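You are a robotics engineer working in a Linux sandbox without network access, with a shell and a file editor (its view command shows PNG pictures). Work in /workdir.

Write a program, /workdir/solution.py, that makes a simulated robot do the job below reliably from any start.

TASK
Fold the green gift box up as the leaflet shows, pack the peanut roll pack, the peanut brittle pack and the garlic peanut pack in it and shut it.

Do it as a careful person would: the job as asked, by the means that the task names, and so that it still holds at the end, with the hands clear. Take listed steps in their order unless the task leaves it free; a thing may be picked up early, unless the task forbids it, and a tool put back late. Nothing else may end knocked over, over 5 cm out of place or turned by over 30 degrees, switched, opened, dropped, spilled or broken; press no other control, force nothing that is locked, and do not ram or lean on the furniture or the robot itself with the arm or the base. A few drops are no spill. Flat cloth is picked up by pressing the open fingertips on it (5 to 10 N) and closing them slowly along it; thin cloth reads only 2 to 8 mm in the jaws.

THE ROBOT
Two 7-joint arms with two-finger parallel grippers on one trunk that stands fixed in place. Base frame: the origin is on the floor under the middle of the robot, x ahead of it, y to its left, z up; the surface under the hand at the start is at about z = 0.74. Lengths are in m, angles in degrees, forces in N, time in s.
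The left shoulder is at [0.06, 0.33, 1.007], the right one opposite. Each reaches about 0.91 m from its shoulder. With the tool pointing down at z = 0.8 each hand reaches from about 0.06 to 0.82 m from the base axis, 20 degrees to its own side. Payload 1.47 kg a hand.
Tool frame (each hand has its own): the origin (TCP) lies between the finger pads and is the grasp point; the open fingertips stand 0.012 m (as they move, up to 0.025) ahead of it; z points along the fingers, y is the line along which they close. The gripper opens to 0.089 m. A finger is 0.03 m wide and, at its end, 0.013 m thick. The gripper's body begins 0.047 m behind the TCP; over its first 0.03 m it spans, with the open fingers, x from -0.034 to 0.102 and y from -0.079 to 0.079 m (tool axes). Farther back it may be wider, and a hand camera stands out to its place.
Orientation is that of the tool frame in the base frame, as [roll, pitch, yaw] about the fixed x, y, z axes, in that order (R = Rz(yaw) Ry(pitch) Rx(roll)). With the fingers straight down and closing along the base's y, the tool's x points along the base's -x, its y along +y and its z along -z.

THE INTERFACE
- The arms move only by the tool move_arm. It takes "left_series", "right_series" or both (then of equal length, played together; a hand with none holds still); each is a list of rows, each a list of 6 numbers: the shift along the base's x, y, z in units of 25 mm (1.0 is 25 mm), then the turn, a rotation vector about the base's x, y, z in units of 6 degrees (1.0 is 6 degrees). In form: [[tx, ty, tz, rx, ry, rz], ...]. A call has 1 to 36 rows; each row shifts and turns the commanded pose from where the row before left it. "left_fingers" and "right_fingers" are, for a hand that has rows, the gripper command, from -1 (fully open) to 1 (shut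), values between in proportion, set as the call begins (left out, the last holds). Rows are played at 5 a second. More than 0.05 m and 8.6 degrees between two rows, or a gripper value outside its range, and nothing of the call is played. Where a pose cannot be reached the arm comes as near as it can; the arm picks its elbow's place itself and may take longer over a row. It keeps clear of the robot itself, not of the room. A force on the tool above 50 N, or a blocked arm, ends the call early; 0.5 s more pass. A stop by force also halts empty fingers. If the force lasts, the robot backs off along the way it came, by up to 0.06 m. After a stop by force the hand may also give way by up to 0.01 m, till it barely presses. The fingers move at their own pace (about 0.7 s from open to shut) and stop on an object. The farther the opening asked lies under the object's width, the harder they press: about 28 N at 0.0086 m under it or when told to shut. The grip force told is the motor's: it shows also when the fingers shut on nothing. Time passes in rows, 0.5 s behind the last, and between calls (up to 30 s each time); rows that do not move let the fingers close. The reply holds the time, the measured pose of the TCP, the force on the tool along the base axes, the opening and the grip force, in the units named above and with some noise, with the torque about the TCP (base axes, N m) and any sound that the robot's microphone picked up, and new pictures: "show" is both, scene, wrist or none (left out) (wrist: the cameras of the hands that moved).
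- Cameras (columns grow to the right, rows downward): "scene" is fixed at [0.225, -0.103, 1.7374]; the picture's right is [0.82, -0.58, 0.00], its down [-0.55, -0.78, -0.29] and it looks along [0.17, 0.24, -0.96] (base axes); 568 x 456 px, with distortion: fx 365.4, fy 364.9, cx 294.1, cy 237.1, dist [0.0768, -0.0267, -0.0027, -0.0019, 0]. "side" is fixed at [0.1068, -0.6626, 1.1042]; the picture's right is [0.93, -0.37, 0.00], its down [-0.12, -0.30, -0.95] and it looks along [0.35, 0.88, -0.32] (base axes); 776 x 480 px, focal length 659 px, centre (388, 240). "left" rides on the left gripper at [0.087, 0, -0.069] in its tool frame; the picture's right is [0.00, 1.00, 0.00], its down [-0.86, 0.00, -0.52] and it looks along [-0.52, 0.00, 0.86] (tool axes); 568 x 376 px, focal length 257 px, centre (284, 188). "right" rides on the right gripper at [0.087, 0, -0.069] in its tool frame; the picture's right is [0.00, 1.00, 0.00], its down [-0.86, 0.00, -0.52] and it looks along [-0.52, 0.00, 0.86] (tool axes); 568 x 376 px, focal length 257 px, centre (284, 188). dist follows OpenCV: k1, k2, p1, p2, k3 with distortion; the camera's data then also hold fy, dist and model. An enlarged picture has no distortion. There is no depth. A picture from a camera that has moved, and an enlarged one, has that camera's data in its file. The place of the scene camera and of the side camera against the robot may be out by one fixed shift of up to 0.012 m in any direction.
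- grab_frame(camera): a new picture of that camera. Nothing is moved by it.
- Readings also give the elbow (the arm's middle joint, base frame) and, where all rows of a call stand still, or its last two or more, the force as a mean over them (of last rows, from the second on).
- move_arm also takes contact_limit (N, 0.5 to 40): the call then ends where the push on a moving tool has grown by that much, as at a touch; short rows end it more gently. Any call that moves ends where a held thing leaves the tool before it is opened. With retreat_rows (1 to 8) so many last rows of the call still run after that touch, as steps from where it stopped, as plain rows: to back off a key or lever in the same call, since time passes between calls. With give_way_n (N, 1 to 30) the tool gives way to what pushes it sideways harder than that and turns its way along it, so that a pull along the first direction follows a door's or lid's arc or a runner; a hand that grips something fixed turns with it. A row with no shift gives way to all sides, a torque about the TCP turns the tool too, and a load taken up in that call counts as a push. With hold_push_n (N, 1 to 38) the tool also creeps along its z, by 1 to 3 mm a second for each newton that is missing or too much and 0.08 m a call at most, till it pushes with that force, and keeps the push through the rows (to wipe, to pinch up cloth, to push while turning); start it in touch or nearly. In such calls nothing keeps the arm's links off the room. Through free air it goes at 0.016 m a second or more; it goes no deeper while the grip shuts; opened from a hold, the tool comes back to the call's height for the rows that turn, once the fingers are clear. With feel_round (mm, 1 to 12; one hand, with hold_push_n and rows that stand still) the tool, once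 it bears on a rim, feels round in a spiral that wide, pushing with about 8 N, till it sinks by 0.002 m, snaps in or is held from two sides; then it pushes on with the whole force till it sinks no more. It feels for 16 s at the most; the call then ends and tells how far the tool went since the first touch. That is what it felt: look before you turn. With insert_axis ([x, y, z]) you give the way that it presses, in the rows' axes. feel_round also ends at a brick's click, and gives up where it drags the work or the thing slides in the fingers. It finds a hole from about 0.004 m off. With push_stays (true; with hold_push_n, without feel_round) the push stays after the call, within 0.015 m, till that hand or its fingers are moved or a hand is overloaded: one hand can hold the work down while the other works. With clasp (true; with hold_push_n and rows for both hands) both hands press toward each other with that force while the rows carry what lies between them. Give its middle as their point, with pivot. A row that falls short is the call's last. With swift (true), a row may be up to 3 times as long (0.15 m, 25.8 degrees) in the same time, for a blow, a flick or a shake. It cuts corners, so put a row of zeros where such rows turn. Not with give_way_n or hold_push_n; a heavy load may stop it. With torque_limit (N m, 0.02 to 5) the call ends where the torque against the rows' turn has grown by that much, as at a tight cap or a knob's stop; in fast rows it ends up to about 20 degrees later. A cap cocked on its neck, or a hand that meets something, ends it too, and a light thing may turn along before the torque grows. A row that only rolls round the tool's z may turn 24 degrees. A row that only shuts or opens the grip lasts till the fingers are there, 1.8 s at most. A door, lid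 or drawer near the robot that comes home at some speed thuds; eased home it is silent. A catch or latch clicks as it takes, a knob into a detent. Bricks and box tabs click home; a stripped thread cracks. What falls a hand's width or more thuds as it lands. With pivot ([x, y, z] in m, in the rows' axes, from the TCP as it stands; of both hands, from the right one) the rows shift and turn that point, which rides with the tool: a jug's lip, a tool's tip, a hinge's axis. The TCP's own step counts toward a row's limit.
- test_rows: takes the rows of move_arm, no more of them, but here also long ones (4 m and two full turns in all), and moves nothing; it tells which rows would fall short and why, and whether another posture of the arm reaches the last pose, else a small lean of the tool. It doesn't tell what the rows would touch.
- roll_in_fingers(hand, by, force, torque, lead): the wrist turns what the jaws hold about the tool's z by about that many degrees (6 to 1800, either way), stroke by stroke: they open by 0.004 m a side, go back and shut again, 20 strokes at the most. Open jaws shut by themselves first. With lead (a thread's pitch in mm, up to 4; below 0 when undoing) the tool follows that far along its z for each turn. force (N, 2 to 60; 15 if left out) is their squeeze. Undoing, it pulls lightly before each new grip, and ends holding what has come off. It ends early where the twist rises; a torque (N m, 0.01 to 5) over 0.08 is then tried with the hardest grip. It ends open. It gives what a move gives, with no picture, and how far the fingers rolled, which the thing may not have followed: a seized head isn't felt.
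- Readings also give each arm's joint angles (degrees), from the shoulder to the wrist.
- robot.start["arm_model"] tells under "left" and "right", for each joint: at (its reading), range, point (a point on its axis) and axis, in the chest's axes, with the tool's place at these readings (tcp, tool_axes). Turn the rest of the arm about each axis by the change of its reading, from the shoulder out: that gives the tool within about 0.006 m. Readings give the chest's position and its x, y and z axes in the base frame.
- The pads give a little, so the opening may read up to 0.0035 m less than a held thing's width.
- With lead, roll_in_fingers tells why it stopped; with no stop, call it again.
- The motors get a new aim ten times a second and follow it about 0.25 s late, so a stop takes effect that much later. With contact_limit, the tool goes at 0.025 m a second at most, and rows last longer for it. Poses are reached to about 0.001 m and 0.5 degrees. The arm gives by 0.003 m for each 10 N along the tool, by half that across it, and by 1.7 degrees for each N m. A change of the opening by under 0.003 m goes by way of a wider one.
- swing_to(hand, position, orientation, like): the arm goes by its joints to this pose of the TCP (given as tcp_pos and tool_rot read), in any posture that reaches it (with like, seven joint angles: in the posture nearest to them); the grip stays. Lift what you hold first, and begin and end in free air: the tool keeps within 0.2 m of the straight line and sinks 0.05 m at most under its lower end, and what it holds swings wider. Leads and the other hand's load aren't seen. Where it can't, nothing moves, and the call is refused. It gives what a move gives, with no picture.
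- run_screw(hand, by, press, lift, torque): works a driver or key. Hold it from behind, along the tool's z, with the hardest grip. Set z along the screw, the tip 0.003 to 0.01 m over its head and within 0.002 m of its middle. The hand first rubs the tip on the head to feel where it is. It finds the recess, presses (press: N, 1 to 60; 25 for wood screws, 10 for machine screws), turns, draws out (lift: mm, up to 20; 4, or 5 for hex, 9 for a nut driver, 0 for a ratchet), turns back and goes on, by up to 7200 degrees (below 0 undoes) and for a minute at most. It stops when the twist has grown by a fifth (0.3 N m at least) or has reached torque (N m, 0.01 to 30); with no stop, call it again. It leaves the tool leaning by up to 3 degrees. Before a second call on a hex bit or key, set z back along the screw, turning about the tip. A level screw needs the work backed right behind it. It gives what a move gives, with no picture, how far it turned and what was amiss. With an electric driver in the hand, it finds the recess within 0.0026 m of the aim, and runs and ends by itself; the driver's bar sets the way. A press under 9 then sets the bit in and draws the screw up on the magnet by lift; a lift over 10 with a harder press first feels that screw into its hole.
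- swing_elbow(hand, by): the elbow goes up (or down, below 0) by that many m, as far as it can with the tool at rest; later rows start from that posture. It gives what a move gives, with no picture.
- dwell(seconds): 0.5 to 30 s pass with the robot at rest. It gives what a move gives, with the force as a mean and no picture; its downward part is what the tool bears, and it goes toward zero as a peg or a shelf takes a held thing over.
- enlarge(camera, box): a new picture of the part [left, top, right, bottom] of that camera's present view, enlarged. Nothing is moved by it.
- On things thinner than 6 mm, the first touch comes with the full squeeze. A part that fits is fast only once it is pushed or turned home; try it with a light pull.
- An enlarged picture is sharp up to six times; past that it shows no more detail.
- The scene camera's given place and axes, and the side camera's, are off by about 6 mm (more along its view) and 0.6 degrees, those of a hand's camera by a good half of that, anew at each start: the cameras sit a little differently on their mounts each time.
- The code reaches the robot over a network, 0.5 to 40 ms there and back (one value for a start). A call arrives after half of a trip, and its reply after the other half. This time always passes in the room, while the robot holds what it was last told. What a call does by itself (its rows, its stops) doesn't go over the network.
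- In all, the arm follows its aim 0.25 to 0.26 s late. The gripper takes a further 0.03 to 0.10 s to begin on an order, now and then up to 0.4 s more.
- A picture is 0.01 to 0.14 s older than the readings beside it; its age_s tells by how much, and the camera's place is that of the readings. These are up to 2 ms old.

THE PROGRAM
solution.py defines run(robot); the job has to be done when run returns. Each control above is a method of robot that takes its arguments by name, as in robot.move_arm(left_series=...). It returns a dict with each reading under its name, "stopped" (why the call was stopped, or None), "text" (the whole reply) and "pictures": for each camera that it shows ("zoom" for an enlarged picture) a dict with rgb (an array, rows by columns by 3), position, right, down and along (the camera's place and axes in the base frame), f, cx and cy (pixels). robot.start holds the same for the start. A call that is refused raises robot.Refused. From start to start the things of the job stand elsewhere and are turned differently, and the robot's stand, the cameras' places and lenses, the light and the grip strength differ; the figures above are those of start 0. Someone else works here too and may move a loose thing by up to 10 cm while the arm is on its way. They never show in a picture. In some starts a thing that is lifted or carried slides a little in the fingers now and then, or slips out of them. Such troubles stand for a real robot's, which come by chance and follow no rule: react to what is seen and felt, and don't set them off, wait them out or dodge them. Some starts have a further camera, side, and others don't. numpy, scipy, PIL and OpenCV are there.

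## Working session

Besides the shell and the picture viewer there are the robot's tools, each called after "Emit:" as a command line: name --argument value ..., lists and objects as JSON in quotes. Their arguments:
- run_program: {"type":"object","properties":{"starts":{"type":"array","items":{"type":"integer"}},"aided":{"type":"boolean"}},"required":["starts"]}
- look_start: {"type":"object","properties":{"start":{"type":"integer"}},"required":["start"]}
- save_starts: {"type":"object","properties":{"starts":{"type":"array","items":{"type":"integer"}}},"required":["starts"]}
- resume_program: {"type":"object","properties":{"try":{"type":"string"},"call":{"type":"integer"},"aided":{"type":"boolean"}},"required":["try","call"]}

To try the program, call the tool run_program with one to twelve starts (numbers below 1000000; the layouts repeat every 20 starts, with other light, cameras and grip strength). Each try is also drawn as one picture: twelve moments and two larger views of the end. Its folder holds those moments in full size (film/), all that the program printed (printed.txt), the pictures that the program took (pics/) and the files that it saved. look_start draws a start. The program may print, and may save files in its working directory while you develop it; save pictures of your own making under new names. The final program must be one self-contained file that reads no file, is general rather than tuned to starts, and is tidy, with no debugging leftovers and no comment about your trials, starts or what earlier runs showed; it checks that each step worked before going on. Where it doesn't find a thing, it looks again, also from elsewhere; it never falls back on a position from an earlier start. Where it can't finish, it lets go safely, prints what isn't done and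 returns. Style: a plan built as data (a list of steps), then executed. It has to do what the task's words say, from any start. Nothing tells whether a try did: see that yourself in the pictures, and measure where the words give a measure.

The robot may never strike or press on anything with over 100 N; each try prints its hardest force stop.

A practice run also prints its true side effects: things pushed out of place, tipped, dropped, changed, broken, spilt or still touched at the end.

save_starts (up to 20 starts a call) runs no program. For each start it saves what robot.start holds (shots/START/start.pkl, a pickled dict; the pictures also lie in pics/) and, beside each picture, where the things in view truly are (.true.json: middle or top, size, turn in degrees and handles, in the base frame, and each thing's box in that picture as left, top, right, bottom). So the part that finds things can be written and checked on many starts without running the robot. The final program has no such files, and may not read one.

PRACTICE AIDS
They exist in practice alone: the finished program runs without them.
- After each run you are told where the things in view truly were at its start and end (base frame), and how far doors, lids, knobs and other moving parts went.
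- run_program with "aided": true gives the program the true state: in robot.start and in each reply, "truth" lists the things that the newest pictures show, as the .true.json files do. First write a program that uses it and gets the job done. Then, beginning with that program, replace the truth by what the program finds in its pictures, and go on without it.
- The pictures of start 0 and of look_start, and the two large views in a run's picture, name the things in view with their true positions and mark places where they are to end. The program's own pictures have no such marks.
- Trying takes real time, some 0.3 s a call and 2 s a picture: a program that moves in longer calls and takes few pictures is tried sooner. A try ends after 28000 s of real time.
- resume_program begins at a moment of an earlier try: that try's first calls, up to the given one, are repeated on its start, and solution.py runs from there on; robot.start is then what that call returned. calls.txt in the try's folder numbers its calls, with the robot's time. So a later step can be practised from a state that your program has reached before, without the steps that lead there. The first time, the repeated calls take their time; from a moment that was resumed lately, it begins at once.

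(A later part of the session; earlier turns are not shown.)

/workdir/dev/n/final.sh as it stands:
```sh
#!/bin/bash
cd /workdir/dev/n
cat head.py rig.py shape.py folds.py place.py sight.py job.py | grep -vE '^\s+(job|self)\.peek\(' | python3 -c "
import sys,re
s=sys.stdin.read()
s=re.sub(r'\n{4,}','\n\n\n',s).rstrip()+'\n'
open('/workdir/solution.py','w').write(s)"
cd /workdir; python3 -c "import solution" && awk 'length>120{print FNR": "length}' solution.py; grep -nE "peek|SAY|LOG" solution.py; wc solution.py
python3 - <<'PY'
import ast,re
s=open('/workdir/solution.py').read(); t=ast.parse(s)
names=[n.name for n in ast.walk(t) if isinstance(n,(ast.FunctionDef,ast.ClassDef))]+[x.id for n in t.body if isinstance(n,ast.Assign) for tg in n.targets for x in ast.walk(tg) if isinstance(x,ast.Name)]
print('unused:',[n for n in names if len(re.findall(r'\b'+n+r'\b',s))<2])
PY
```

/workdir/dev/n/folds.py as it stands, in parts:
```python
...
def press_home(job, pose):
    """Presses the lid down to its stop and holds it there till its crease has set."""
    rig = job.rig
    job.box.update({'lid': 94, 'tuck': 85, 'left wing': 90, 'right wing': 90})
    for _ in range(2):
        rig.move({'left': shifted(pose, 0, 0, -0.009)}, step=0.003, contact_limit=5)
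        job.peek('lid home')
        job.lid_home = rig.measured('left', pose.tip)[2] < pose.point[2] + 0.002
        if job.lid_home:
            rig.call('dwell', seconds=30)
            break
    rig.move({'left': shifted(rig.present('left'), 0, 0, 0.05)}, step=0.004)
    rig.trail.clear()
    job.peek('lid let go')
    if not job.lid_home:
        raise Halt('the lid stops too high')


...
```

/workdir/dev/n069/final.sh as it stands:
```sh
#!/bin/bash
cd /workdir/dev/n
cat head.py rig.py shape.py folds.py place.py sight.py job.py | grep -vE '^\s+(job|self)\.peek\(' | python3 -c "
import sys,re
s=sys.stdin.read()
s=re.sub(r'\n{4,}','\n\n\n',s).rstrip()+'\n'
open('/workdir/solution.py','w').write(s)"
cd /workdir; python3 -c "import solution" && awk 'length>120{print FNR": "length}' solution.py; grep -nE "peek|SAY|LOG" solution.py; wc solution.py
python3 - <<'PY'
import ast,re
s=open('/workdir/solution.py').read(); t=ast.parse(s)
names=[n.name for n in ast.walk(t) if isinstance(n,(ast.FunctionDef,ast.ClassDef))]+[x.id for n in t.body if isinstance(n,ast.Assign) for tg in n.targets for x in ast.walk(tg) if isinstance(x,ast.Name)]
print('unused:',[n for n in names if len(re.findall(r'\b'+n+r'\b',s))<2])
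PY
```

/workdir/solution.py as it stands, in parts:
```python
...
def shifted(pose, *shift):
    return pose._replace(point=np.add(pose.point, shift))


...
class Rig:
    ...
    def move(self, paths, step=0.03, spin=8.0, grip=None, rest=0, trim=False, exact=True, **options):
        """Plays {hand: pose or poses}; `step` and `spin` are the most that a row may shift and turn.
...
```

Emit:
run_program --starts '[1005,1008,530,568]' --aided true

```text
start 1005: the program ran to its end; ended at 1061 s after 494 calls; force stops 0; side effects: none; picture: runs/074_start1005/film.png
truly, at the start (base frame, m): green gift box middle [0.468, 0.118, 0.741], turned -73.0 degrees; peanut roll pack middle [0.457, -0.369, 0.754], turned -22.0 degrees; green gift box inside top [0.472, 0.119, 0.742], turned -73.0 degrees; peanut brittle pack middle [0.491, -0.294, 0.754], turned -25.0 degrees; garlic peanut pack middle [0.524, -0.219, 0.754], turned -28.0 degrees; green gift box back wall middle [0.547, 0.141, 0.741], turned to -0.0 degrees (shut 90.0, open 0.0); green gift box right outer wall middle [0.503, 0.001, 0.741], turned to -0.0 degrees (shut 90.0, open 0.0); green gift box right back ear middle [0.577, 0.031, 0.741], turned to 0.0 degrees (shut 90.0, open 0.0); green gift box front wall middle [0.39, 0.095, 0.741], turned to 0.0 degrees (shut 90.0, open 0.0); green gift box right wall top middle [0.511, -0.028, 0.741], turned to 0.0 degrees (shut 90.0, open 0.0); green gift box right front ear middle [0.423, -0.014, 0.741], turned to -0.0 degrees (shut 90.0, open 0.0); green gift box right inner wall middle [0.52, -0.057, 0.741], turned to 0.0 degrees (shut 90.0, open 0.0); snack tray middle [0.491, -0.294, 0.746], turned -24.0 degrees; green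 gift box lid middle [0.624, 0.164, 0.741], turned to -0.0 degrees (shut 90.0, open 0.0); green gift box left outer wall middle [0.433, 0.235, 0.741], turned to -0.0 degrees (shut 90.0, open 0.0); green gift box right lid wing middle [0.656, 0.063, 0.741], turned to 0.0 degrees (shut 90.0, open 0.0)
truly, at the end (base frame, m): green gift box middle [0.473, 0.051, 0.741], turned -85.0 degrees; peanut roll pack middle [0.479, 0.107, 0.752], turned -178.0 degrees; green gift box inside top [0.477, 0.052, 0.742], turned -85.0 degrees; peanut brittle pack middle [0.481, 0.066, 0.752], turned 3.0 degrees; garlic peanut pack middle [0.484, 0.008, 0.752], turned 2.0 degrees; green gift box left wall top middle [0.466, 0.142, 0.798], turned to 87.3 degrees (shut 90.0, open 0.0); green gift box right wall top middle [0.481, -0.04, 0.798], turned to 84.5 degrees (shut 90.0, open 0.0); green gift box left back ear middle [0.498, 0.145, 0.77], turned to 89.4 degrees (shut 90.0, open 0.0); green gift box lid middle [0.48, 0.052, 0.796], turned to 97.4 degrees (shut 90.0, open 0.0); green gift box left lid wing middle [0.472, 0.137, 0.774], turned to 89.0 degrees (shut 90.0, open 0.0); green gift box front wall middle [0.42, 0.047, 0.769], turned to 90.7 degrees (shut 90.0, open 0.0); green gift box left outer wall middle [0.466, 0.145, 0.77], turned to 89.5 degrees (shut 90.0, open 0.0); green gift box left inner wall middle [0.466, 0.139, 0.77], turned to 92.0 degrees (shut 90.0, open 0.0); green gift box tuck flap middle [0.425, 0.047, 0.768], turned to 81.5 degrees (shut 90.0, open 0.0); green gift box right front ear middle [0.451, -0.042, 0.768], turned to 89.5 degrees (shut 90.0, open 0.0); green gift box right lid wing middle [0.486, -0.034, 0.774], turned to 88.2 degrees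 (shut 90.0, open 0.0)
truly, parts that move: green gift box back wall turns from 90 (shut) to 0 (open) degrees: -0 at the start, -0.2 to 149 on the way, 84.8 at the end; green gift box right outer wall turns from 90 (shut) to 0 (open) degrees: -0 at the start, -1.1 to 90.5 on the way, 89.6 at the end; green gift box right back ear turns from 90 (shut) to 0 (open) degrees: 0 at the start, -10.8 to 154.6 on the way, 89.4 at the end; green gift box front wall turns from 90 (shut) to 0 (open) degrees: 0 at the start, 0 to 148.3 on the way, 90.7 at the end; green gift box right wall top turns from 90 (shut) to 0 (open) degrees: 0 at the start, -2.9 to 87.6 on the way, 84.5 at the end; green gift box right front ear turns from 90 (shut) to 0 (open) degrees: -0 at the start, -8.8 to 148 on the way, 89.5 at the end; green gift box right inner wall turns from 90 (shut) to 0 (open) degrees: 0 at the start, 0 to 135.3 on the way, 95.6 at the end; green gift box lid turns from 90 (shut) to 0 (open) degrees: -0 at the start, -54.2 to 97.4 on the way, 97.4 at the end
The box is folded, packed and shut.
END 494 t=1061 real=1989

start 1008: the program ran to its end; ended at 1050 s after 485 calls; force stops 0; side effects: none; picture: runs/074_start1008/film.png
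truly, at the start (base frame, m): green gift box middle [0.563, 0.14, 0.741], turned -26.0 degrees; peanut roll pack middle [0.61, -0.249, 0.754], turned 152.0 degrees; green gift box inside top [0.564, 0.144, 0.742], turned -26.0 degrees; peanut brittle pack middle [0.569, -0.32, 0.754], turned 149.0 degrees; garlic peanut pack middle [0.527, -0.391, 0.754], turned 146.0 degrees; green gift box left front ear middle [0.425, 0.118, 0.741], turned to -0.0 degrees (shut 90.0, open 0.0); green gift box left wall top middle [0.426, 0.207, 0.741], turned to 0.0 degrees (shut 90.0, open 0.0); green gift box left inner wall middle [0.398, 0.221, 0.741], turned to 0.0 degrees (shut 90.0, open 0.0); green gift box left outer wall middle [0.453, 0.194, 0.741], turned to -0.0 degrees (shut 90.0, open 0.0); green gift box front wall middle [0.527, 0.067, 0.741], turned to 0.0 degrees (shut 90.0, open 0.0); green gift box left back ear middle [0.496, 0.263, 0.741], turned to 0.0 degrees (shut 90.0, open 0.0); snack tray middle [0.569, -0.32, 0.746], turned 150.0 degrees; green gift box back wall middle [0.599, 0.214, 0.741], turned to -0.0 degrees (shut 90.0, open 0.0); green gift box left lid wing middle [0.54, 0.334, 0.741], turned to 0.0 degrees (shut 90.0, open 0.0); green gift box right front ear middle [0.63, 0.017, 0.741], turned to -0.0 degrees (shut 90.0, open 0.0)
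truly, at the end (base frame, m): green gift box middle [0.467, 0.05, 0.741], turned -85.0 degrees; peanut roll pack middle [0.471, 0.106, 0.752], turned -175.0 degrees; green gift box inside top [0.471, 0.05, 0.742], turned -85.0 degrees; peanut brittle pack middle [0.474, 0.065, 0.752], turned -176.0 degrees; garlic peanut pack middle [0.481, 0.004, 0.752], turned -175.0 degrees; green gift box left wall top middle [0.459, 0.141, 0.798], turned to 86.5 degrees (shut 90.0, open 0.0); green gift box right wall top middle [0.476, -0.041, 0.798], turned to 84.4 degrees (shut 90.0, open 0.0); green gift box left back ear middle [0.492, 0.143, 0.77], turned to 89.4 degrees (shut 90.0, open 0.0); green gift box left lid wing middle [0.465, 0.135, 0.778], turned to 90.2 degrees (shut 90.0, open 0.0); green gift box lid middle [0.474, 0.05, 0.799], turned to 94.5 degrees (shut 90.0, open 0.0); green gift box tuck flap middle [0.419, 0.045, 0.775], turned to 83.5 degrees (shut 90.0, open 0.0); green gift box left inner wall middle [0.459, 0.138, 0.77], turned to 92.7 degrees (shut 90.0, open 0.0); green gift box left outer wall middle [0.459, 0.143, 0.77], turned to 89.5 degrees (shut 90.0, open 0.0); green gift box right front ear middle [0.443, -0.044, 0.77], turned to 89.4 degrees (shut 90.0, open 0.0); green gift box front wall middle [0.411, 0.045, 0.769], turned to 83.7 degrees (shut 90.0, open 0.0); green gift box right lid wing middle [0.48, -0.035, 0.778], turned to 90.1 degrees (shut 90.0, open 0.0)
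truly, parts that move: green gift box left front ear turns from 90 (shut) to 0 (open) degrees: -0 at the start, -9.8 to 151.2 on the way, 89.4 at the end; green gift box left wall top turns from 90 (shut) to 0 (open) degrees: 0 at the start, -3.1 to 88.1 on the way, 86.5 at the end; green gift box left inner wall turns from 90 (shut) to 0 (open) degrees: 0 at the start, 0 to 138.8 on the way, 92.7 at the end; green gift box left outer wall turns from 90 (shut) to 0 (open) degrees: -0 at the start, -0.1 to 93.2 on the way, 89.5 at the end; green gift box front wall turns from 90 (shut) to 0 (open) degrees: 0 at the start, 0 to 148.9 on the way, 83.7 at the end; green gift box left back ear turns from 90 (shut) to 0 (open) degrees: 0 at the start, -10.7 to 151.1 on the way, 89.4 at the end; green gift box back wall turns from 90 (shut) to 0 (open) degrees: -0 at the start, -0.1 to 149 on the way, 84.3 at the end; green gift box left lid wing turns from 90 (shut) to 0 (open) degrees: 0 at the start, -0.3 to 151.5 on the way, 90.2 at the end
The box is folded, packed and shut.
END 485 t=1050 real=1985

start 530: the program ran to its end; ended at 1064 s after 481 calls; force stops 0; side effects: none; picture: runs/074_start530/film.png
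truly, at the start (base frame, m): green gift box middle [0.4, 0.122, 0.741], turned -27.0 degrees; peanut roll pack middle [0.387, -0.169, 0.754], turned -125.0 degrees; green gift box inside top [0.402, 0.126, 0.742], turned -27.0 degrees; peanut brittle pack middle [0.452, -0.219, 0.754], turned -128.0 degrees; garlic peanut pack middle [0.517, -0.269, 0.754], turned -131.0 degrees; green gift box back wall middle [0.437, 0.196, 0.741], turned to -0.0 degrees (shut 90.0, open 0.0); green gift box right back ear middle [0.539, 0.142, 0.741], turned to 0.0 degrees (shut 90.0, open 0.0); green gift box lid middle [0.474, 0.268, 0.741], turned to -0.0 degrees (shut 90.0, open 0.0); green gift box right outer wall middle [0.509, 0.067, 0.741], turned to -0.0 degrees (shut 90.0, open 0.0); snack tray middle [0.452, -0.219, 0.746], turned -127.0 degrees; green gift box left back ear middle [0.335, 0.246, 0.741], turned to 0.0 degrees (shut 90.0, open 0.0); green gift box front wall middle [0.363, 0.049, 0.741], turned to 0.0 degrees (shut 90.0, open 0.0); green gift box left outer wall middle [0.291, 0.177, 0.741], turned to -0.0 degrees (shut 90.0, open 0.0); green gift box right lid wing middle [0.569, 0.221, 0.741], turned to 0.0 degrees (shut 90.0, open 0.0); green gift box right wall top middle [0.537, 0.053, 0.741], turned to 0.0 degrees (shut 90.0, open 0.0); green gift box left lid wing middle [0.38, 0.317, 0.741], turned to 0.0 degrees (shut 90.0, open 0.0)
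truly, at the end (base frame, m): green gift box middle [0.5, 0.033, 0.741], turned -83.0 degrees; peanut roll pack middle [0.498, 0.092, 0.752], turned 6.0 degrees; green gift box inside top [0.504, 0.033, 0.742], turned -83.0 degrees; peanut brittle pack middle [0.504, 0.051, 0.752], turned 7.0 degrees; garlic peanut pack middle [0.509, -0.009, 0.752], turned 5.0 degrees; green gift box left wall top middle [0.488, 0.123, 0.798], turned to 86.9 degrees (shut 90.0, open 0.0); green gift box right wall top middle [0.511, -0.058, 0.798], turned to 86.9 degrees (shut 90.0, open 0.0); gift box leaflet middle [0.772, 0.197, 0.873], turned -91.0 degrees; green gift box lid middle [0.505, 0.034, 0.796], turned to 96.6 degrees (shut 90.0, open 0.0); green gift box left back ear middle [0.52, 0.127, 0.77], turned to 89.4 degrees (shut 90.0, open 0.0); green gift box front wall middle [0.446, 0.026, 0.769], turned to 88.7 degrees (shut 90.0, open 0.0); green gift box tuck flap middle [0.451, 0.027, 0.768], turned to 82.4 degrees (shut 90.0, open 0.0); green gift box left lid wing middle [0.494, 0.118, 0.775], turned to 90.3 degrees (shut 90.0, open 0.0); green gift box right front ear middle [0.481, -0.061, 0.768], turned to 89.5 degrees (shut 90.0, open 0.0); green gift box left inner wall middle [0.488, 0.12, 0.77], turned to 92.4 degrees (shut 90.0, open 0.0); green gift box left outer wall middle [0.488, 0.126, 0.77], turned to 89.5 degrees (shut 90.0, open 0.0)
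truly, parts that move: green gift box back wall turns from 90 (shut) to 0 (open) degrees: -0 at the start, -0.1 to 151.4 on the way, 85.6 at the end; green gift box right back ear turns from 90 (shut) to 0 (open) degrees: 0 at the start, -14.7 to 150.8 on the way, 89.4 at the end; green gift box lid turns from 90 (shut) to 0 (open) degrees: -0 at the start, -54.5 to 96.6 on the way, 96.6 at the end; green gift box right outer wall turns from 90 (shut) to 0 (open) degrees: -0 at the start, -0.9 to 90.6 on the way, 89.5 at the end; green gift box left back ear turns from 90 (shut) to 0 (open) degrees: 0 at the start, -14.7 to 147.7 on the way, 89.4 at the end; green gift box front wall turns from 90 (shut) to 0 (open) degrees: 0 at the start, 0 to 149 on the way, 88.7 at the end; green gift box left outer wall turns from 90 (shut) to 0 (open) degrees: -0 at the start, -0.1 to 93.3 on the way, 89.5 at the end; green gift box right lid wing turns from 90 (shut) to 0 (open) degrees: 0 at the start, 0 to 154.2 on the way, 91.1 at the end
The box is folded, packed and shut.
END 481 t=1064 real=2017

start 568: the program ran to its end; ended at 1188 s after 547 calls; force stops 0; side effects: none; picture: runs/074_start568/film.png
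truly, at the start (base frame, m): green gift box middle [0.563, 0.14, 0.741], turned -26.0 degrees; peanut roll pack middle [0.61, -0.249, 0.754], turned 152.0 degrees; green gift box inside top [0.564, 0.144, 0.742], turned -26.0 degrees; peanut brittle pack middle [0.569, -0.32, 0.754], turned 149.0 degrees; garlic peanut pack middle [0.527, -0.391, 0.754], turned 146.0 degrees; snack tray middle [0.569, -0.32, 0.746], turned 150.0 degrees; green gift box left front ear middle [0.425, 0.118, 0.741], turned to -0.0 degrees (shut 90.0, open 0.0); green gift box left outer wall middle [0.453, 0.194, 0.741], turned to -0.0 degrees (shut 90.0, open 0.0); green gift box left wall top middle [0.426, 0.207, 0.741], turned to 0.0 degrees (shut 90.0, open 0.0); green gift box left inner wall middle [0.398, 0.221, 0.741], turned to 0.0 degrees (shut 90.0, open 0.0); green gift box front wall middle [0.527, 0.067, 0.741], turned to 0.0 degrees (shut 90.0, open 0.0); green gift box left back ear middle [0.496, 0.263, 0.741], turned to 0.0 degrees (shut 90.0, open 0.0); green gift box back wall middle [0.599, 0.214, 0.741], turned to -0.0 degrees (shut 90.0, open 0.0); green gift box left lid wing middle [0.54, 0.334, 0.741], turned to 0.0 degrees (shut 90.0, open 0.0); green gift box right front ear middle [0.63, 0.017, 0.741], turned to -0.0 degrees (shut 90.0, open 0.0); green gift box right outer wall middle [0.672, 0.086, 0.741], turned to -0.0 degrees (shut 90.0, open 0.0)
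truly, at the end (base frame, m): green gift box middle [0.442, -0.002, 0.741], turned -88.0 degrees; peanut roll pack middle [0.451, 0.054, 0.752], turned -178.0 degrees; green gift box inside top [0.446, -0.001, 0.742], turned -88.0 degrees; peanut brittle pack middle [0.451, 0.013, 0.752], turned -179.0 degrees; garlic peanut pack middle [0.453, -0.049, 0.752], turned -178.0 degrees; green gift box left wall top middle [0.439, 0.09, 0.798], turned to 87.4 degrees (shut 90.0, open 0.0); green gift box right wall top middle [0.445, -0.093, 0.798], turned to 84.3 degrees (shut 90.0, open 0.0); green gift box left back ear middle [0.472, 0.091, 0.77], turned to 89.4 degrees (shut 90.0, open 0.0); green gift box left lid wing middle [0.445, 0.083, 0.774], turned to 90.4 degrees (shut 90.0, open 0.0); green gift box lid middle [0.449, -0.001, 0.796], turned to 97.4 degrees (shut 90.0, open 0.0); green gift box left outer wall middle [0.439, 0.092, 0.77], turned to 89.5 degrees (shut 90.0, open 0.0); green gift box left inner wall middle [0.439, 0.087, 0.77], turned to 91.8 degrees (shut 90.0, open 0.0); green gift box right front ear middle [0.413, -0.094, 0.769], turned to 89.4 degrees (shut 90.0, open 0.0); green gift box front wall middle [0.387, -0.003, 0.769], turned to 86.2 degrees (shut 90.0, open 0.0); green gift box tuck flap middle [0.394, -0.003, 0.768], turned to 81.5 degrees (shut 90.0, open 0.0); green gift box right lid wing middle [0.451, -0.086, 0.774], turned to 91.6 degrees (shut 90.0, open 0.0)
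truly, parts that move: green gift box left front ear turns from 90 (shut) to 0 (open) degrees: -0 at the start, -8.1 to 159.3 on the way, 89.4 at the end; green gift box left outer wall turns from 90 (shut) to 0 (open) degrees: -0 at the start, -0.1 to 93.5 on the way, 89.5 at the end; green gift box left wall top turns from 90 (shut) to 0 (open) degrees: 0 at the start, -3.1 to 89.2 on the way, 87.4 at the end; green gift box left inner wall turns from 90 (shut) to 0 (open) degrees: 0 at the start, 0 to 139.6 on the way, 91.8 at the end; green gift box front wall turns from 90 (shut) to 0 (open) degrees: 0 at the start, 0 to 147.7 on the way, 86.2 at the end; green gift box left back ear turns from 90 (shut) to 0 (open) degrees: 0 at the start, -12.7 to 145.3 on the way, 89.4 at the end; green gift box back wall turns from 90 (shut) to 0 (open) degrees: -0 at the start, -0 to 150.3 on the way, 84.9 at the end; green gift box left lid wing turns from 90 (shut) to 0 (open) degrees: 0 at the start, -1.1 to 151.8 on the way, 90.4 at the end
Trying to shut the lid: the lid stops too high.
Trying to fold the tuck flap: a pose is out of reach.
The box is folded, packed and shut.
END 547 t=1188 real=2253
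```

```bash
cd /workdir; cat dev/lid.sh; for s in 1005 1008 530 568; do echo == $s; grep -E "survey|closed up" runs/074_start$s/log.txt; grep -E "putg|> .*\('g'" runs/074_start$s/log.txt | head -1 | sed 's/.*|//' ; done; dev/lid.sh 074_start568 | cut -c1-170; dev/lid.sh 074_start1008 | cut -c1-170
```

```text
#!/bin/bash
# lid.sh run : log from the first shut on
awk '/shut the lid/{f=1} f' /workdir/runs/$1/log.txt | sed -E 's/\(the readings are.*//; s/; the commanded pose.*//; s/ real=[0-9]+//; s/\[\(.*//; s/ +/ /g; s/\[ /[/g; s/\. / /g; s/\.\]/]/g; s/the //g; s/(LT|RT|LI|RI)=[0-9]+ ?//g; s/array//' | awk '$1=="."{printf "\n%s",$0; next} $1=="="{$1="";$2=""; printf " =%s",$0; next} {printf "\n%s",$0}' | sed -E 's/(\[[-0-9 ]+\]) \[[-0-9 ]+\] (\[[-0-9 ]+\]) \[[-0-9 ]+\] ([0-9.]+) [0-9.]+/\1 \2 \3/' | cut -c1-150
== 1005
survey q0.99 [468. 118. -74.] (array([0.5, 0.3]), np.float64(-0.6))
   . 397 closed up [1 1 0] [ 1 -1  1] [-291  -10  279] [19  8  9] 89.0 0.0
== 1008
survey q0.99 [563. 139. -26.] (array([-0. , -0.8]), np.float64(-0.3))
   . 388 closed up [-1  0  0] [0 1 0] [-291   -8  281] [20 10  8] 89.0 0.2
== 530
survey q0.99 [400. 123. -27.] (array([-0.4,  0.8]), np.float64(0.1))
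   . 382 closed up [ 0 -1  0] [1 0 0] [-288   -3  284] [19  9 10] 88.9 0.1
== 568
survey q0.99 [563. 140. -26.] (array([-0.2, -0.1]), np.float64(-0.1))
   . 378 closed up [1 0 0] [ 1 -1  0] [-291    1  283] [19  7  8] 88.9 0.0

# 454 shut lid t=993
  459 lid caught [0 1 1] [-21 65 158] 50.0
  460 lid held [0 0 2] [-20 25 126] 40.5
  463 lid on [-1 -1 2] [-20 -5 100] 40.5
  464 lid on [0 1 1] [-20 -17 81] 40.7
  465 lid on [0 -1 2] [-22 -23 75] 40.7
  468 lid open jaws [-1 0 2] [-21 -41 71] 74.4
  469 lid home [-1 -1 2] [-20 -46 57] 74.4
  470 lid home [-1 0 3] [-20 -46 56] 74.4
  471 lid let go [0 1 1] [-20 -46 105] 74.0
  471 halt [0 1 1] [-20 -46 105] 74.0 [-5 6 41 128 -5 47 135] [-56 90 113 140 -92 100 -104] =  LW=90 B=85 L=52 T=61 F=86 RW=92 (([-2.9, -13.5]), 1)
 > 477 look q0.84 [468 53 -82] moved [-3 -12.8] 1 F87 B86 L51 T60 LW92 RW93 | E[-0.1 0.7] 1 
# 477 open lid again t=1030
  481 lid corner [1 0 0] [25 -97 136] 0.1
  484 lid thrown back [-1 -1 0] [25 137 142] 0.1
 > 491 look q0.87 [468 53 -83] moved [0.2 0.5] -0 F86 B87 L-14 T57 LW93 RW93 | E[0.1 1.3] 0 
# 491 fold tuck flap t=1068
 !! 496 left hand out of reach, approached as far as arm can: row 1 (row 1: joint 3, 7 at its end (1 is at shoulder); short by 0.009 m and 3.0 degrees
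 !! 497 left hand out of reach, approached as far as arm can: row 5 (row 5: joint 3, 7 at its end (1 is at shoulder); short by 0.003 m and 1.0 degrees
  497 tuck turned [3 -2 0] [-40 81 176] 1.9
 !! 498 left hand out of reach, approached as far as arm can: row 1 (row 1: joint 3, 7 at its end (1 is at shoulder); short by 0.011 m and 4.0 degrees
  498 halt [2 -1 0] [-39 82 177] 2.3 [-148 3 169 139 -65 8 176] [-34 46 75 132 -86 50 -89] =  LW=90 B=85 L=-16 T=60 F=86 RW=92 (([-1.8, 1 ]), 0)
 !! 502 left hand out of reach, approached as far as arm can: row 1 (row 1: joint 3, 7 at its end (1 is at shoulder); short by 0.01 m and 4.0 degrees)
 > 511 look q0.85 [468 55 -83] moved [-1.4 0.1] -0 F87 B86 L-14 T60 LW92 RW93 | E[0.5 0.2] 0 
# 511 move box to a handy place for lid t=1094
 > 525 look q0.85 [452 -1 -90] moved [0.7 1.9] 0 F87 B85 L-12 T60 LW93 RW93 | E[-0.3 0.9] 0 
# 525 shut lid t=1119
  530 lid caught [0 0 1] [-22 47 154] 49.7
  531 lid held [1 -1 3] [-22 24 127] 40.4
  534 lid on [0 -1 2] [-22 -6 98] 40.7
  535 lid on [1 0 1] [-22 -14 80] 40.7
  536 lid on [-1 1 1] [-22 -20 75] 40.7
  539 lid open jaws [-1 0 3] [-21 -41 71] 74.5
  540 lid home [0 -1 2] [-22 -49 49] 74.1
  542 lid let go [0 0 1] [-23 -47 98] 73.9
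 > 547 look q0.91 [443 -2 -88] moved [1.1 -9.1] 2 F87 B96 L95 T87 LW90 RW90 | E[-0.2 0.9] 0 T=82 

# 464 shut lid t=984
  469 lid caught [0 0 1] [-19 69 158] 49.6
  470 lid held [2 1 2] [-21 25 126] 40.3
  473 lid on [1 -1 1] [-20 -6 99] 40.3
  474 lid on [0 1 2] [-20 -17 80] 40.2
  475 lid on [0 0 1] [-20 -21 74] 40.2
  478 lid open jaws [0 1 2] [-19 -39 72] 75.3
  479 lid home [0 -1 2] [-19 -49 49] 74.5
  481 lid let go [1 0 0] [-20 -49 98] 74.0
 > 485 look q0.92 [468 49 -85] moved [0.2 -8.9] 0 F85 B84 L94 T85 LW90 RW90 | E[0.9 1 ] 0 
```

```bash
cd /workdir; python3 - <<'E'
import sys
sys.path.insert(0,'/workdir/dev/n'); from ed import *
sub('folds.py',("""    for _ in range(2):
        rig.move({'left': shifted(pose, 0, 0, -0.009)}, step=0.003, contact_limit=5)""","""    for force in (5, 8):
        rig.move({'left': shifted(pose, 0, 0, -0.009)}, step=0.003, contact_limit=force)"""))
E
dev/n/final.sh; cp solution.py dev/solution075.py
```

```text
 1776 10383 86210 solution.py
unused: ['run']
```

Emit:
run_program --starts '[1012,1013,1014,1015,1016,1017,1018,1019,1020,1021,1022,1023]'

```text
start 1012: the program ran to its end; ended at 1147 s after 542 calls; force stops 1, the hardest at 50 N; side effects: none; picture: runs/075_start1012/film.png
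truly, at the start (base frame, m): green gift box middle [0.438, 0.211, 0.741], turned 27.0 degrees; peanut roll pack middle [0.51, -0.123, 0.754], turned 129.0 degrees; green gift box inside top [0.436, 0.214, 0.742], turned 27.0 degrees; peanut brittle pack middle [0.445, -0.172, 0.754], turned 126.0 degrees; garlic peanut pack middle [0.38, -0.222, 0.754], turned 123.0 degrees; green gift box front wall middle [0.476, 0.138, 0.741], turned to 0.0 degrees (shut 90.0, open 0.0); green gift box right outer wall middle [0.547, 0.267, 0.741], turned to -0.0 degrees (shut 90.0, open 0.0); green gift box right front ear middle [0.577, 0.192, 0.741], turned to -0.0 degrees (shut 90.0, open 0.0); green gift box right wall top middle [0.574, 0.281, 0.741], turned to -0.0 degrees (shut 90.0, open 0.0); green gift box back wall middle [0.4, 0.284, 0.741], turned to -0.0 degrees (shut 90.0, open 0.0); green gift box right back ear middle [0.503, 0.335, 0.741], turned to -0.0 degrees (shut 90.0, open 0.0); green gift box right inner wall middle [0.601, 0.295, 0.741], turned to 0.0 degrees (shut 90.0, open 0.0); green gift box left front ear middle [0.374, 0.087, 0.741], turned to -0.0 degrees (shut 90.0, open 0.0); green gift box left outer wall middle [0.33, 0.155, 0.741], turned to -0.0 degrees (shut 90.0, open 0.0); snack tray middle [0.445, -0.172, 0.746], turned 127.0 degrees; green gift box left back ear middle [0.3, 0.229, 0.741], turned to -0.0 degrees (shut 90.0, open 0.0)
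truly, at the end (base frame, m): green gift box middle [0.494, 0.112, 0.741], turned -79.0 degrees; peanut roll pack middle [0.494, 0.165, 0.752], turned -169.0 degrees; green gift box inside top [0.498, 0.113, 0.742], turned -79.0 degrees; peanut brittle pack middle [0.502, 0.125, 0.752], turned -169.0 degrees; garlic peanut pack middle [0.512, 0.069, 0.752], turned 9.0 degrees; green gift box left wall top middle [0.476, 0.202, 0.798], turned to 86.4 degrees (shut 90.0, open 0.0); green gift box right wall top middle [0.512, 0.023, 0.798], turned to 84.8 degrees (shut 90.0, open 0.0); green gift box left back ear middle [0.508, 0.208, 0.77], turned to 89.4 degrees (shut 90.0, open 0.0); green gift box lid middle [0.5, 0.113, 0.796], turned to 96.8 degrees (shut 90.0, open 0.0); gift box leaflet middle [0.749, 0.345, 0.873], turned -93.0 degrees; green gift box left lid wing middle [0.483, 0.197, 0.775], turned to 89.0 degrees (shut 90.0, open 0.0); green gift box front wall middle [0.442, 0.102, 0.769], turned to 90.0 degrees (shut 90.0, open 0.0); green gift box tuck flap middle [0.446, 0.103, 0.768], turned to 82.2 degrees (shut 90.0, open 0.0); green gift box left inner wall middle [0.477, 0.199, 0.77], turned to 92.9 degrees (shut 90.0, open 0.0); green gift box left outer wall middle [0.476, 0.204, 0.77], turned to 89.5 degrees (shut 90.0, open 0.0); green gift box right front ear middle [0.482, 0.017, 0.768], turned to 89.5 degrees (shut 90.0, open 0.0)
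truly, parts that move: green gift box front wall turns from 90 (shut) to 0 (open) degrees: 0 at the start, -0.1 to 149 on the way, 90 at the end; green gift box right outer wall turns from 90 (shut) to 0 (open) degrees: -0 at the start, -1.2 to 90.4 on the way, 89.6 at the end; green gift box right front ear turns from 90 (shut) to 0 (open) degrees: -0 at the start, -9.4 to 150.6 on the way, 89.5 at the end; green gift box right wall top turns from 90 (shut) to 0 (open) degrees: -0 at the start, -2.9 to 87.7 on the way, 84.8 at the end; green gift box back wall turns from 90 (shut) to 0 (open) degrees: -0 at the start, -0.1 to 149.7 on the way, 85.4 at the end; green gift box right back ear turns from 90 (shut) to 0 (open) degrees: -0 at the start, -11.4 to 151.2 on the way, 89.4 at the end; green gift box right inner wall turns from 90 (shut) to 0 (open) degrees: 0 at the start, 0 to 132.8 on the way, 95.2 at the end; green gift box left front ear turns from 90 (shut) to 0 (open) degrees: -0 at the start, -9.4 to 150.3 on the way, 89.5 at the end
Trying to move the box to a handy place for the long walls: stopped in row 3 (left hand): the force on the tool passed its limit at 50 N (the readings are from after the stop); the commanded pose is now the measured one.
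The box is folded, packed and shut.

start 1013: the program ran to its end; ended at 1256 s after 563 calls; force stops 0; side effects: none; picture: runs/075_start1013/film.png
truly, at the start (base frame, m): green gift box middle [0.382, -0.005, 0.741], turned -121.0 degrees; peanut roll pack middle [0.512, -0.275, 0.755], turned 113.0 degrees; green gift box inside top [0.385, -0.007, 0.742], turned -121.0 degrees; peanut brittle pack middle [0.435, -0.304, 0.755], turned 110.0 degrees; garlic peanut pack middle [0.358, -0.333, 0.755], turned 107.0 degrees; green gift box left back ear middle [0.51, 0.051, 0.741], turned to -0.0 degrees (shut 90.0, open 0.0); green gift box left outer wall middle [0.445, 0.099, 0.741], turned to 0.0 degrees (shut 90.0, open 0.0); green gift box back wall middle [0.452, -0.048, 0.741], turned to 0.0 degrees (shut 90.0, open 0.0); green gift box left wall top middle [0.461, 0.126, 0.741], turned to 0.0 degrees (shut 90.0, open 0.0); green gift box left lid wing middle [0.577, 0.0, 0.741], turned to -0.0 degrees (shut 90.0, open 0.0); green gift box left inner wall middle [0.477, 0.151, 0.741], turned to 0.0 degrees (shut 90.0, open 0.0); green gift box lid middle [0.521, -0.09, 0.741], turned to -0.1 degrees (shut 90.0, open 0.0); green gift box left front ear middle [0.373, 0.135, 0.741], turned to 0.0 degrees (shut 90.0, open 0.0); green gift box front wall middle [0.312, 0.038, 0.741], turned to 0.0 degrees (shut 90.0, open 0.0); green gift box right back ear middle [0.391, -0.144, 0.741], turned to -0.0 degrees (shut 90.0, open 0.0); green gift box right outer wall middle [0.318, -0.109, 0.741], turned to -0.0 degrees (shut 90.0, open 0.0)
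truly, at the end (base frame, m): green gift box middle [0.454, 0.032, 0.741], turned -78.0 degrees; peanut roll pack middle [0.453, 0.089, 0.752], turned -169.0 degrees; green gift box inside top [0.458, 0.033, 0.742], turned -78.0 degrees; peanut brittle pack middle [0.457, 0.048, 0.752], turned 10.0 degrees; garlic peanut pack middle [0.47, -0.013, 0.752], turned 10.0 degrees; green gift box left wall top middle [0.436, 0.121, 0.798], turned to 87.8 degrees (shut 90.0, open 0.0); green gift box right wall top middle [0.473, -0.058, 0.798], turned to 83.7 degrees (shut 90.0, open 0.0); green gift box left back ear middle [0.467, 0.127, 0.769], turned to 89.4 degrees (shut 90.0, open 0.0); green gift box lid middle [0.458, 0.033, 0.796], turned to 95.2 degrees (shut 90.0, open 0.0); green gift box left lid wing middle [0.441, 0.116, 0.775], turned to 89.3 degrees (shut 90.0, open 0.0); green gift box front wall middle [0.399, 0.02, 0.769], turned to 83.7 degrees (shut 90.0, open 0.0); green gift box tuck flap middle [0.406, 0.022, 0.768], turned to 83.8 degrees (shut 90.0, open 0.0); green gift box left inner wall middle [0.437, 0.118, 0.77], turned to 91.4 degrees (shut 90.0, open 0.0); green gift box left outer wall middle [0.436, 0.123, 0.77], turned to 89.5 degrees (shut 90.0, open 0.0); green gift box right front ear middle [0.44, -0.064, 0.77], turned to 89.4 degrees (shut 90.0, open 0.0); green gift box back wall middle [0.508, 0.043, 0.77], turned to 87.0 degrees (shut 90.0, open 0.0)
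truly, parts that move: green gift box left back ear turns from 90 (shut) to 0 (open) degrees: -0 at the start, -10.9 to 151.9 on the way, 89.4 at the end; green gift box left outer wall turns from 90 (shut) to 0 (open) degrees: 0 at the start, -0.1 to 93.2 on the way, 89.5 at the end; green gift box back wall turns from 90 (shut) to 0 (open) degrees: 0 at the start, -0.1 to 149 on the way, 87 at the end; green gift box left wall top turns from 90 (shut) to 0 (open) degrees: 0 at the start, -3 to 89.7 on the way, 87.8 at the end; green gift box left lid wing turns from 90 (shut) to 0 (open) degrees: -0 at the start, -0.9 to 151.3 on the way, 89.3 at the end; green gift box left inner wall turns from 90 (shut) to 0 (open) degrees: 0 at the start, 0 to 139 on the way, 91.4 at the end; green gift box lid turns from 90 (shut) to 0 (open) degrees: -0.1 at the start, -56.7 to 95.2 on the way, 95.2 at the end; green gift box left front ear turns from 90 (shut) to 0 (open) degrees: 0 at the start, -9.5 to 148.9 on the way, 89.4 at the end
The box is folded, packed and shut.

start 1014: the program ran to its end; ended at 1116 s after 507 calls; force stops 0; side effects: none; picture: runs/075_start1014/film.png
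truly, at the start (base frame, m): green gift box middle [0.393, 0.303, 0.741], turned -46.0 degrees; peanut roll pack middle [0.389, -0.213, 0.754], turned -26.0 degrees; green gift box inside top [0.396, 0.305, 0.742], turned -46.0 degrees; peanut brittle pack middle [0.427, -0.14, 0.754], turned -29.0 degrees; garlic peanut pack middle [0.466, -0.068, 0.754], turned -32.0 degrees; snack tray middle [0.427, -0.14, 0.746], turned -28.0 degrees; green gift box front wall middle [0.334, 0.246, 0.741], turned to 0.0 degrees (shut 90.0, open 0.0); green gift box back wall middle [0.452, 0.36, 0.741], turned to -0.0 degrees (shut 90.0, open 0.0); green gift box left front ear middle [0.256, 0.329, 0.741], turned to -0.0 degrees (shut 90.0, open 0.0); green gift box left outer wall middle [0.308, 0.391, 0.741], turned to -0.0 degrees (shut 90.0, open 0.0); green gift box right front ear middle [0.414, 0.165, 0.741], turned to -0.0 degrees (shut 90.0, open 0.0); green gift box right outer wall middle [0.478, 0.215, 0.741], turned to -0.0 degrees (shut 90.0, open 0.0); green gift box left wall top middle [0.287, 0.413, 0.741], turned to -0.0 degrees (shut 90.0, open 0.0); green gift box left back ear middle [0.371, 0.441, 0.741], turned to 0.0 degrees (shut 90.0, open 0.0); green gift box right wall top middle [0.499, 0.193, 0.741], turned to 0.0 degrees (shut 90.0, open 0.0); green gift box right back ear middle [0.53, 0.276, 0.741], turned to 0.0 degrees (shut 90.0, open 0.0)
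truly, at the end (base frame, m): green gift box middle [0.496, 0.131, 0.741], turned -83.0 degrees; peanut roll pack middle [0.497, 0.186, 0.752], turned -175.0 degrees; green gift box inside top [0.5, 0.131, 0.742], turned -83.0 degrees; peanut brittle pack middle [0.496, 0.145, 0.752], turned -175.0 degrees; garlic peanut pack middle [0.506, 0.086, 0.752], turned 7.0 degrees; green gift box left wall top middle [0.485, 0.222, 0.798], turned to 88.2 degrees (shut 90.0, open 0.0); green gift box right wall top middle [0.508, 0.04, 0.798], turned to 86.5 degrees (shut 90.0, open 0.0); green gift box left back ear middle [0.517, 0.225, 0.77], turned to 89.4 degrees (shut 90.0, open 0.0); green gift box left lid wing middle [0.491, 0.216, 0.775], turned to 91.1 degrees (shut 90.0, open 0.0); green gift box lid middle [0.502, 0.132, 0.796], turned to 96.7 degrees (shut 90.0, open 0.0); green gift box left outer wall middle [0.485, 0.224, 0.77], turned to 89.5 degrees (shut 90.0, open 0.0); green gift box left inner wall middle [0.485, 0.219, 0.77], turned to 91.0 degrees (shut 90.0, open 0.0); green gift box front wall middle [0.443, 0.124, 0.769], turned to 88.5 degrees (shut 90.0, open 0.0); green gift box tuck flap middle [0.448, 0.125, 0.768], turned to 82.3 degrees (shut 90.0, open 0.0); green gift box right front ear middle [0.477, 0.037, 0.768], turned to 89.5 degrees (shut 90.0, open 0.0); green gift box back wall middle [0.552, 0.138, 0.77], turned to 85.5 degrees (shut 90.0, open 0.0)
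truly, parts that move: green gift box front wall turns from 90 (shut) to 0 (open) degrees: 0 at the start, 0 to 148.3 on the way, 88.5 at the end; green gift box back wall turns from 90 (shut) to 0 (open) degrees: -0 at the start, -0 to 150 on the way, 85.5 at the end; green gift box left front ear turns from 90 (shut) to 0 (open) degrees: -0 at the start, -8.8 to 152 on the way, 89.5 at the end; green gift box left outer wall turns from 90 (shut) to 0 (open) degrees: -0 at the start, -0.1 to 93.2 on the way, 89.5 at the end; green gift box right front ear turns from 90 (shut) to 0 (open) degrees: -0 at the start, -8.8 to 155.9 on the way, 89.5 at the end; green gift box right outer wall turns from 90 (shut) to 0 (open) degrees: -0 at the start, -0.1 to 90.5 on the way, 89.5 at the end; green gift box left wall top turns from 90 (shut) to 0 (open) degrees: -0 at the start, -3 to 89.8 on the way, 88.2 at the end; green gift box left back ear turns from 90 (shut) to 0 (open) degrees: 0 at the start, -12.3 to 149 on the way, 89.4 at the end
Trying to raise the left outer wall: swing_to was refused: it found no way there; nothing moved.
The box is folded, packed and shut.

start 1015: the program ran to its end; ended at 1085 s after 504 calls; force stops 0; side effects: none; picture: runs/075_start1015/film.png
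truly, at the start (base frame, m): green gift box middle [0.422, 0.135, 0.741], turned -35.0 degrees; peanut roll pack middle [0.562, -0.283, 0.754], turned 122.0 degrees; green gift box inside top [0.424, 0.138, 0.742], turned -35.0 degrees; peanut brittle pack middle [0.492, -0.325, 0.754], turned 119.0 degrees; garlic peanut pack middle [0.421, -0.366, 0.754], turned 116.0 degrees; snack tray middle [0.492, -0.325, 0.746], turned 120.0 degrees; green gift box back wall middle [0.469, 0.202, 0.741], turned to -0.0 degrees (shut 90.0, open 0.0); green gift box front wall middle [0.375, 0.068, 0.741], turned to 0.0 degrees (shut 90.0, open 0.0); green gift box right outer wall middle [0.522, 0.065, 0.741], turned to -0.0 degrees (shut 90.0, open 0.0); green gift box right back ear middle [0.562, 0.135, 0.741], turned to 0.0 degrees (shut 90.0, open 0.0); green gift box right front ear middle [0.469, 0.003, 0.741], turned to -0.0 degrees (shut 90.0, open 0.0); green gift box right wall top middle [0.547, 0.047, 0.741], turned to 0.0 degrees (shut 90.0, open 0.0); green gift box right inner wall middle [0.572, 0.03, 0.741], turned to 0.0 degrees (shut 90.0, open 0.0); green gift box left outer wall middle [0.322, 0.205, 0.741], turned to -0.0 degrees (shut 90.0, open 0.0); green gift box lid middle [0.515, 0.268, 0.741], turned to -0.0 degrees (shut 90.0, open 0.0); green gift box left back ear middle [0.375, 0.266, 0.741], turned to 0.0 degrees (shut 90.0, open 0.0)
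truly, at the end (base frame, m): green gift box middle [0.467, 0.049, 0.741], turned -84.0 degrees; peanut roll pack middle [0.468, 0.101, 0.752], turned -175.0 degrees; green gift box inside top [0.471, 0.049, 0.742], turned -84.0 degrees; peanut brittle pack middle [0.473, 0.061, 0.752], turned -175.0 degrees; garlic peanut pack middle [0.479, 0.002, 0.752], turned 5.0 degrees; green gift box left wall top middle [0.458, 0.14, 0.798], turned to 87.0 degrees (shut 90.0, open 0.0); green gift box right wall top middle [0.476, -0.042, 0.798], turned to 85.4 degrees (shut 90.0, open 0.0); green gift box left back ear middle [0.49, 0.143, 0.77], turned to 89.4 degrees (shut 90.0, open 0.0); green gift box lid middle [0.473, 0.049, 0.798], turned to 95.0 degrees (shut 90.0, open 0.0); green gift box left lid wing middle [0.463, 0.134, 0.776], turned to 90.2 degrees (shut 90.0, open 0.0); green gift box tuck flap middle [0.418, 0.044, 0.772], turned to 83.6 degrees (shut 90.0, open 0.0); green gift box front wall middle [0.411, 0.043, 0.769], turned to 85.2 degrees (shut 90.0, open 0.0); green gift box right front ear middle [0.444, -0.045, 0.77], turned to 89.4 degrees (shut 90.0, open 0.0); green gift box left inner wall middle [0.458, 0.137, 0.77], turned to 92.3 degrees (shut 90.0, open 0.0); green gift box left outer wall middle [0.457, 0.142, 0.77], turned to 89.5 degrees (shut 90.0, open 0.0); green gift box right lid wing middle [0.48, -0.036, 0.776], turned to 88.6 degrees (shut 90.0, open 0.0)
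truly, parts that move: green gift box back wall turns from 90 (shut) to 0 (open) degrees: -0 at the start, -0.1 to 149.4 on the way, 85.1 at the end; green gift box front wall turns from 90 (shut) to 0 (open) degrees: 0 at the start, 0 to 148.4 on the way, 85.2 at the end; green gift box right outer wall turns from 90 (shut) to 0 (open) degrees: -0 at the start, -0.1 to 90.6 on the way, 89.5 at the end; green gift box right back ear turns from 90 (shut) to 0 (open) degrees: 0 at the start, -11.2 to 155.1 on the way, 89.4 at the end; green gift box right front ear turns from 90 (shut) to 0 (open) degrees: -0 at the start, -9 to 153.6 on the way, 89.4 at the end; green gift box right wall top turns from 90 (shut) to 0 (open) degrees: 0 at the start, -3 to 87.8 on the way, 85.4 at the end; green gift box right inner wall turns from 90 (shut) to 0 (open) degrees: 0 at the start, 0 to 136.4 on the way, 94.7 at the end; green gift box left outer wall turns from 90 (shut) to 0 (open) degrees: -0 at the start, -0.2 to 93.1 on the way, 89.5 at the end
The box is folded, packed and shut.

start 1016: the program ran to its end; ended at 1114 s after 528 calls; force stops 0; side effects: none; picture: runs/075_start1016/film.png
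truly, at the start (base frame, m): green gift box middle [0.371, 0.064, 0.741], turned -79.0 degrees; peanut roll pack middle [0.399, -0.278, 0.754], turned -94.0 degrees; green gift box inside top [0.375, 0.065, 0.742], turned -79.0 degrees; peanut brittle pack middle [0.48, -0.286, 0.754], turned -97.0 degrees; garlic peanut pack middle [0.562, -0.295, 0.754], turned -100.0 degrees; green gift box back wall middle [0.451, 0.081, 0.741], turned to -0.0 degrees (shut 90.0, open 0.0); green gift box right outer wall middle [0.395, -0.055, 0.741], turned to -0.0 degrees (shut 90.0, open 0.0); green gift box front wall middle [0.291, 0.048, 0.741], turned to 0.0 degrees (shut 90.0, open 0.0); green gift box right back ear middle [0.472, -0.032, 0.741], turned to 0.0 degrees (shut 90.0, open 0.0); green gift box right wall top middle [0.401, -0.085, 0.741], turned to 0.0 degrees (shut 90.0, open 0.0); green gift box right front ear middle [0.315, -0.063, 0.741], turned to -0.0 degrees (shut 90.0, open 0.0); snack tray middle [0.48, -0.286, 0.746], turned -96.0 degrees; green gift box left outer wall middle [0.347, 0.184, 0.741], turned to -0.0 degrees (shut 90.0, open 0.0); green gift box lid middle [0.531, 0.096, 0.741], turned to -0.0 degrees (shut 90.0, open 0.0); green gift box right inner wall middle [0.407, -0.115, 0.741], turned to 0.0 degrees (shut 90.0, open 0.0); green gift box left back ear middle [0.427, 0.192, 0.741], turned to 0.0 degrees (shut 90.0, open 0.0)
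truly, at the end (base frame, m): green gift box middle [0.468, 0.05, 0.741], turned -84.0 degrees; peanut roll pack middle [0.466, 0.102, 0.752], turned 6.0 degrees; green gift box inside top [0.472, 0.051, 0.742], turned -84.0 degrees; peanut brittle pack middle [0.472, 0.062, 0.752], turned 6.0 degrees; garlic peanut pack middle [0.478, 0.003, 0.752], turned 7.0 degrees; green gift box left wall top middle [0.458, 0.141, 0.798], turned to 87.0 degrees (shut 90.0, open 0.0); green gift box right wall top middle [0.477, -0.041, 0.798], turned to 85.4 degrees (shut 90.0, open 0.0); green gift box left back ear middle [0.491, 0.144, 0.77], turned to 89.4 degrees (shut 90.0, open 0.0); green gift box left lid wing middle [0.464, 0.135, 0.775], turned to 89.8 degrees (shut 90.0, open 0.0); green gift box lid middle [0.473, 0.051, 0.796], turned to 96.7 degrees (shut 90.0, open 0.0); green gift box left inner wall middle [0.459, 0.138, 0.77], turned to 92.3 degrees (shut 90.0, open 0.0); green gift box left outer wall middle [0.458, 0.143, 0.77], turned to 89.5 degrees (shut 90.0, open 0.0); green gift box front wall middle [0.413, 0.045, 0.769], turned to 87.9 degrees (shut 90.0, open 0.0); green gift box right front ear middle [0.446, -0.044, 0.769], turned to 89.5 degrees (shut 90.0, open 0.0); green gift box tuck flap middle [0.419, 0.045, 0.768], turned to 82.3 degrees (shut 90.0, open 0.0); green gift box right lid wing middle [0.481, -0.033, 0.774], turned to 92.1 degrees (shut 90.0, open 0.0)
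truly, parts that move: green gift box back wall turns from 90 (shut) to 0 (open) degrees: -0 at the start, -0.2 to 149 on the way, 85.6 at the end; green gift box right outer wall turns from 90 (shut) to 0 (open) degrees: -0 at the start, -0.3 to 90.4 on the way, 89.5 at the end; green gift box front wall turns from 90 (shut) to 0 (open) degrees: 0 at the start, 0 to 149.5 on the way, 87.9 at the end; green gift box right back ear turns from 90 (shut) to 0 (open) degrees: 0 at the start, -11.1 to 150.2 on the way, 89.4 at the end; green gift box right wall top turns from 90 (shut) to 0 (open) degrees: 0 at the start, -2.9 to 88 on the way, 85.4 at the end; green gift box right front ear turns from 90 (shut) to 0 (open) degrees: -0 at the start, -9.9 to 151.9 on the way, 89.5 at the end; green gift box left outer wall turns from 90 (shut) to 0 (open) degrees: -0 at the start, -0.2 to 93 on the way, 89.5 at the end; green gift box lid turns from 90 (shut) to 0 (open) degrees: -0 at the start, -54.3 to 96.7 on the way, 96.7 at the end
Trying to stand the right inner wall up: swing_to was refused: it found no way there; nothing moved.
Trying to put the garlic pack in the box: the garlic pack is not between the fingers.
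The box is folded, packed and shut.

start 1017: the program ran to its end; ended at 1117 s after 514 calls; force stops 0; side effects: none; picture: runs/075_start1017/film.png
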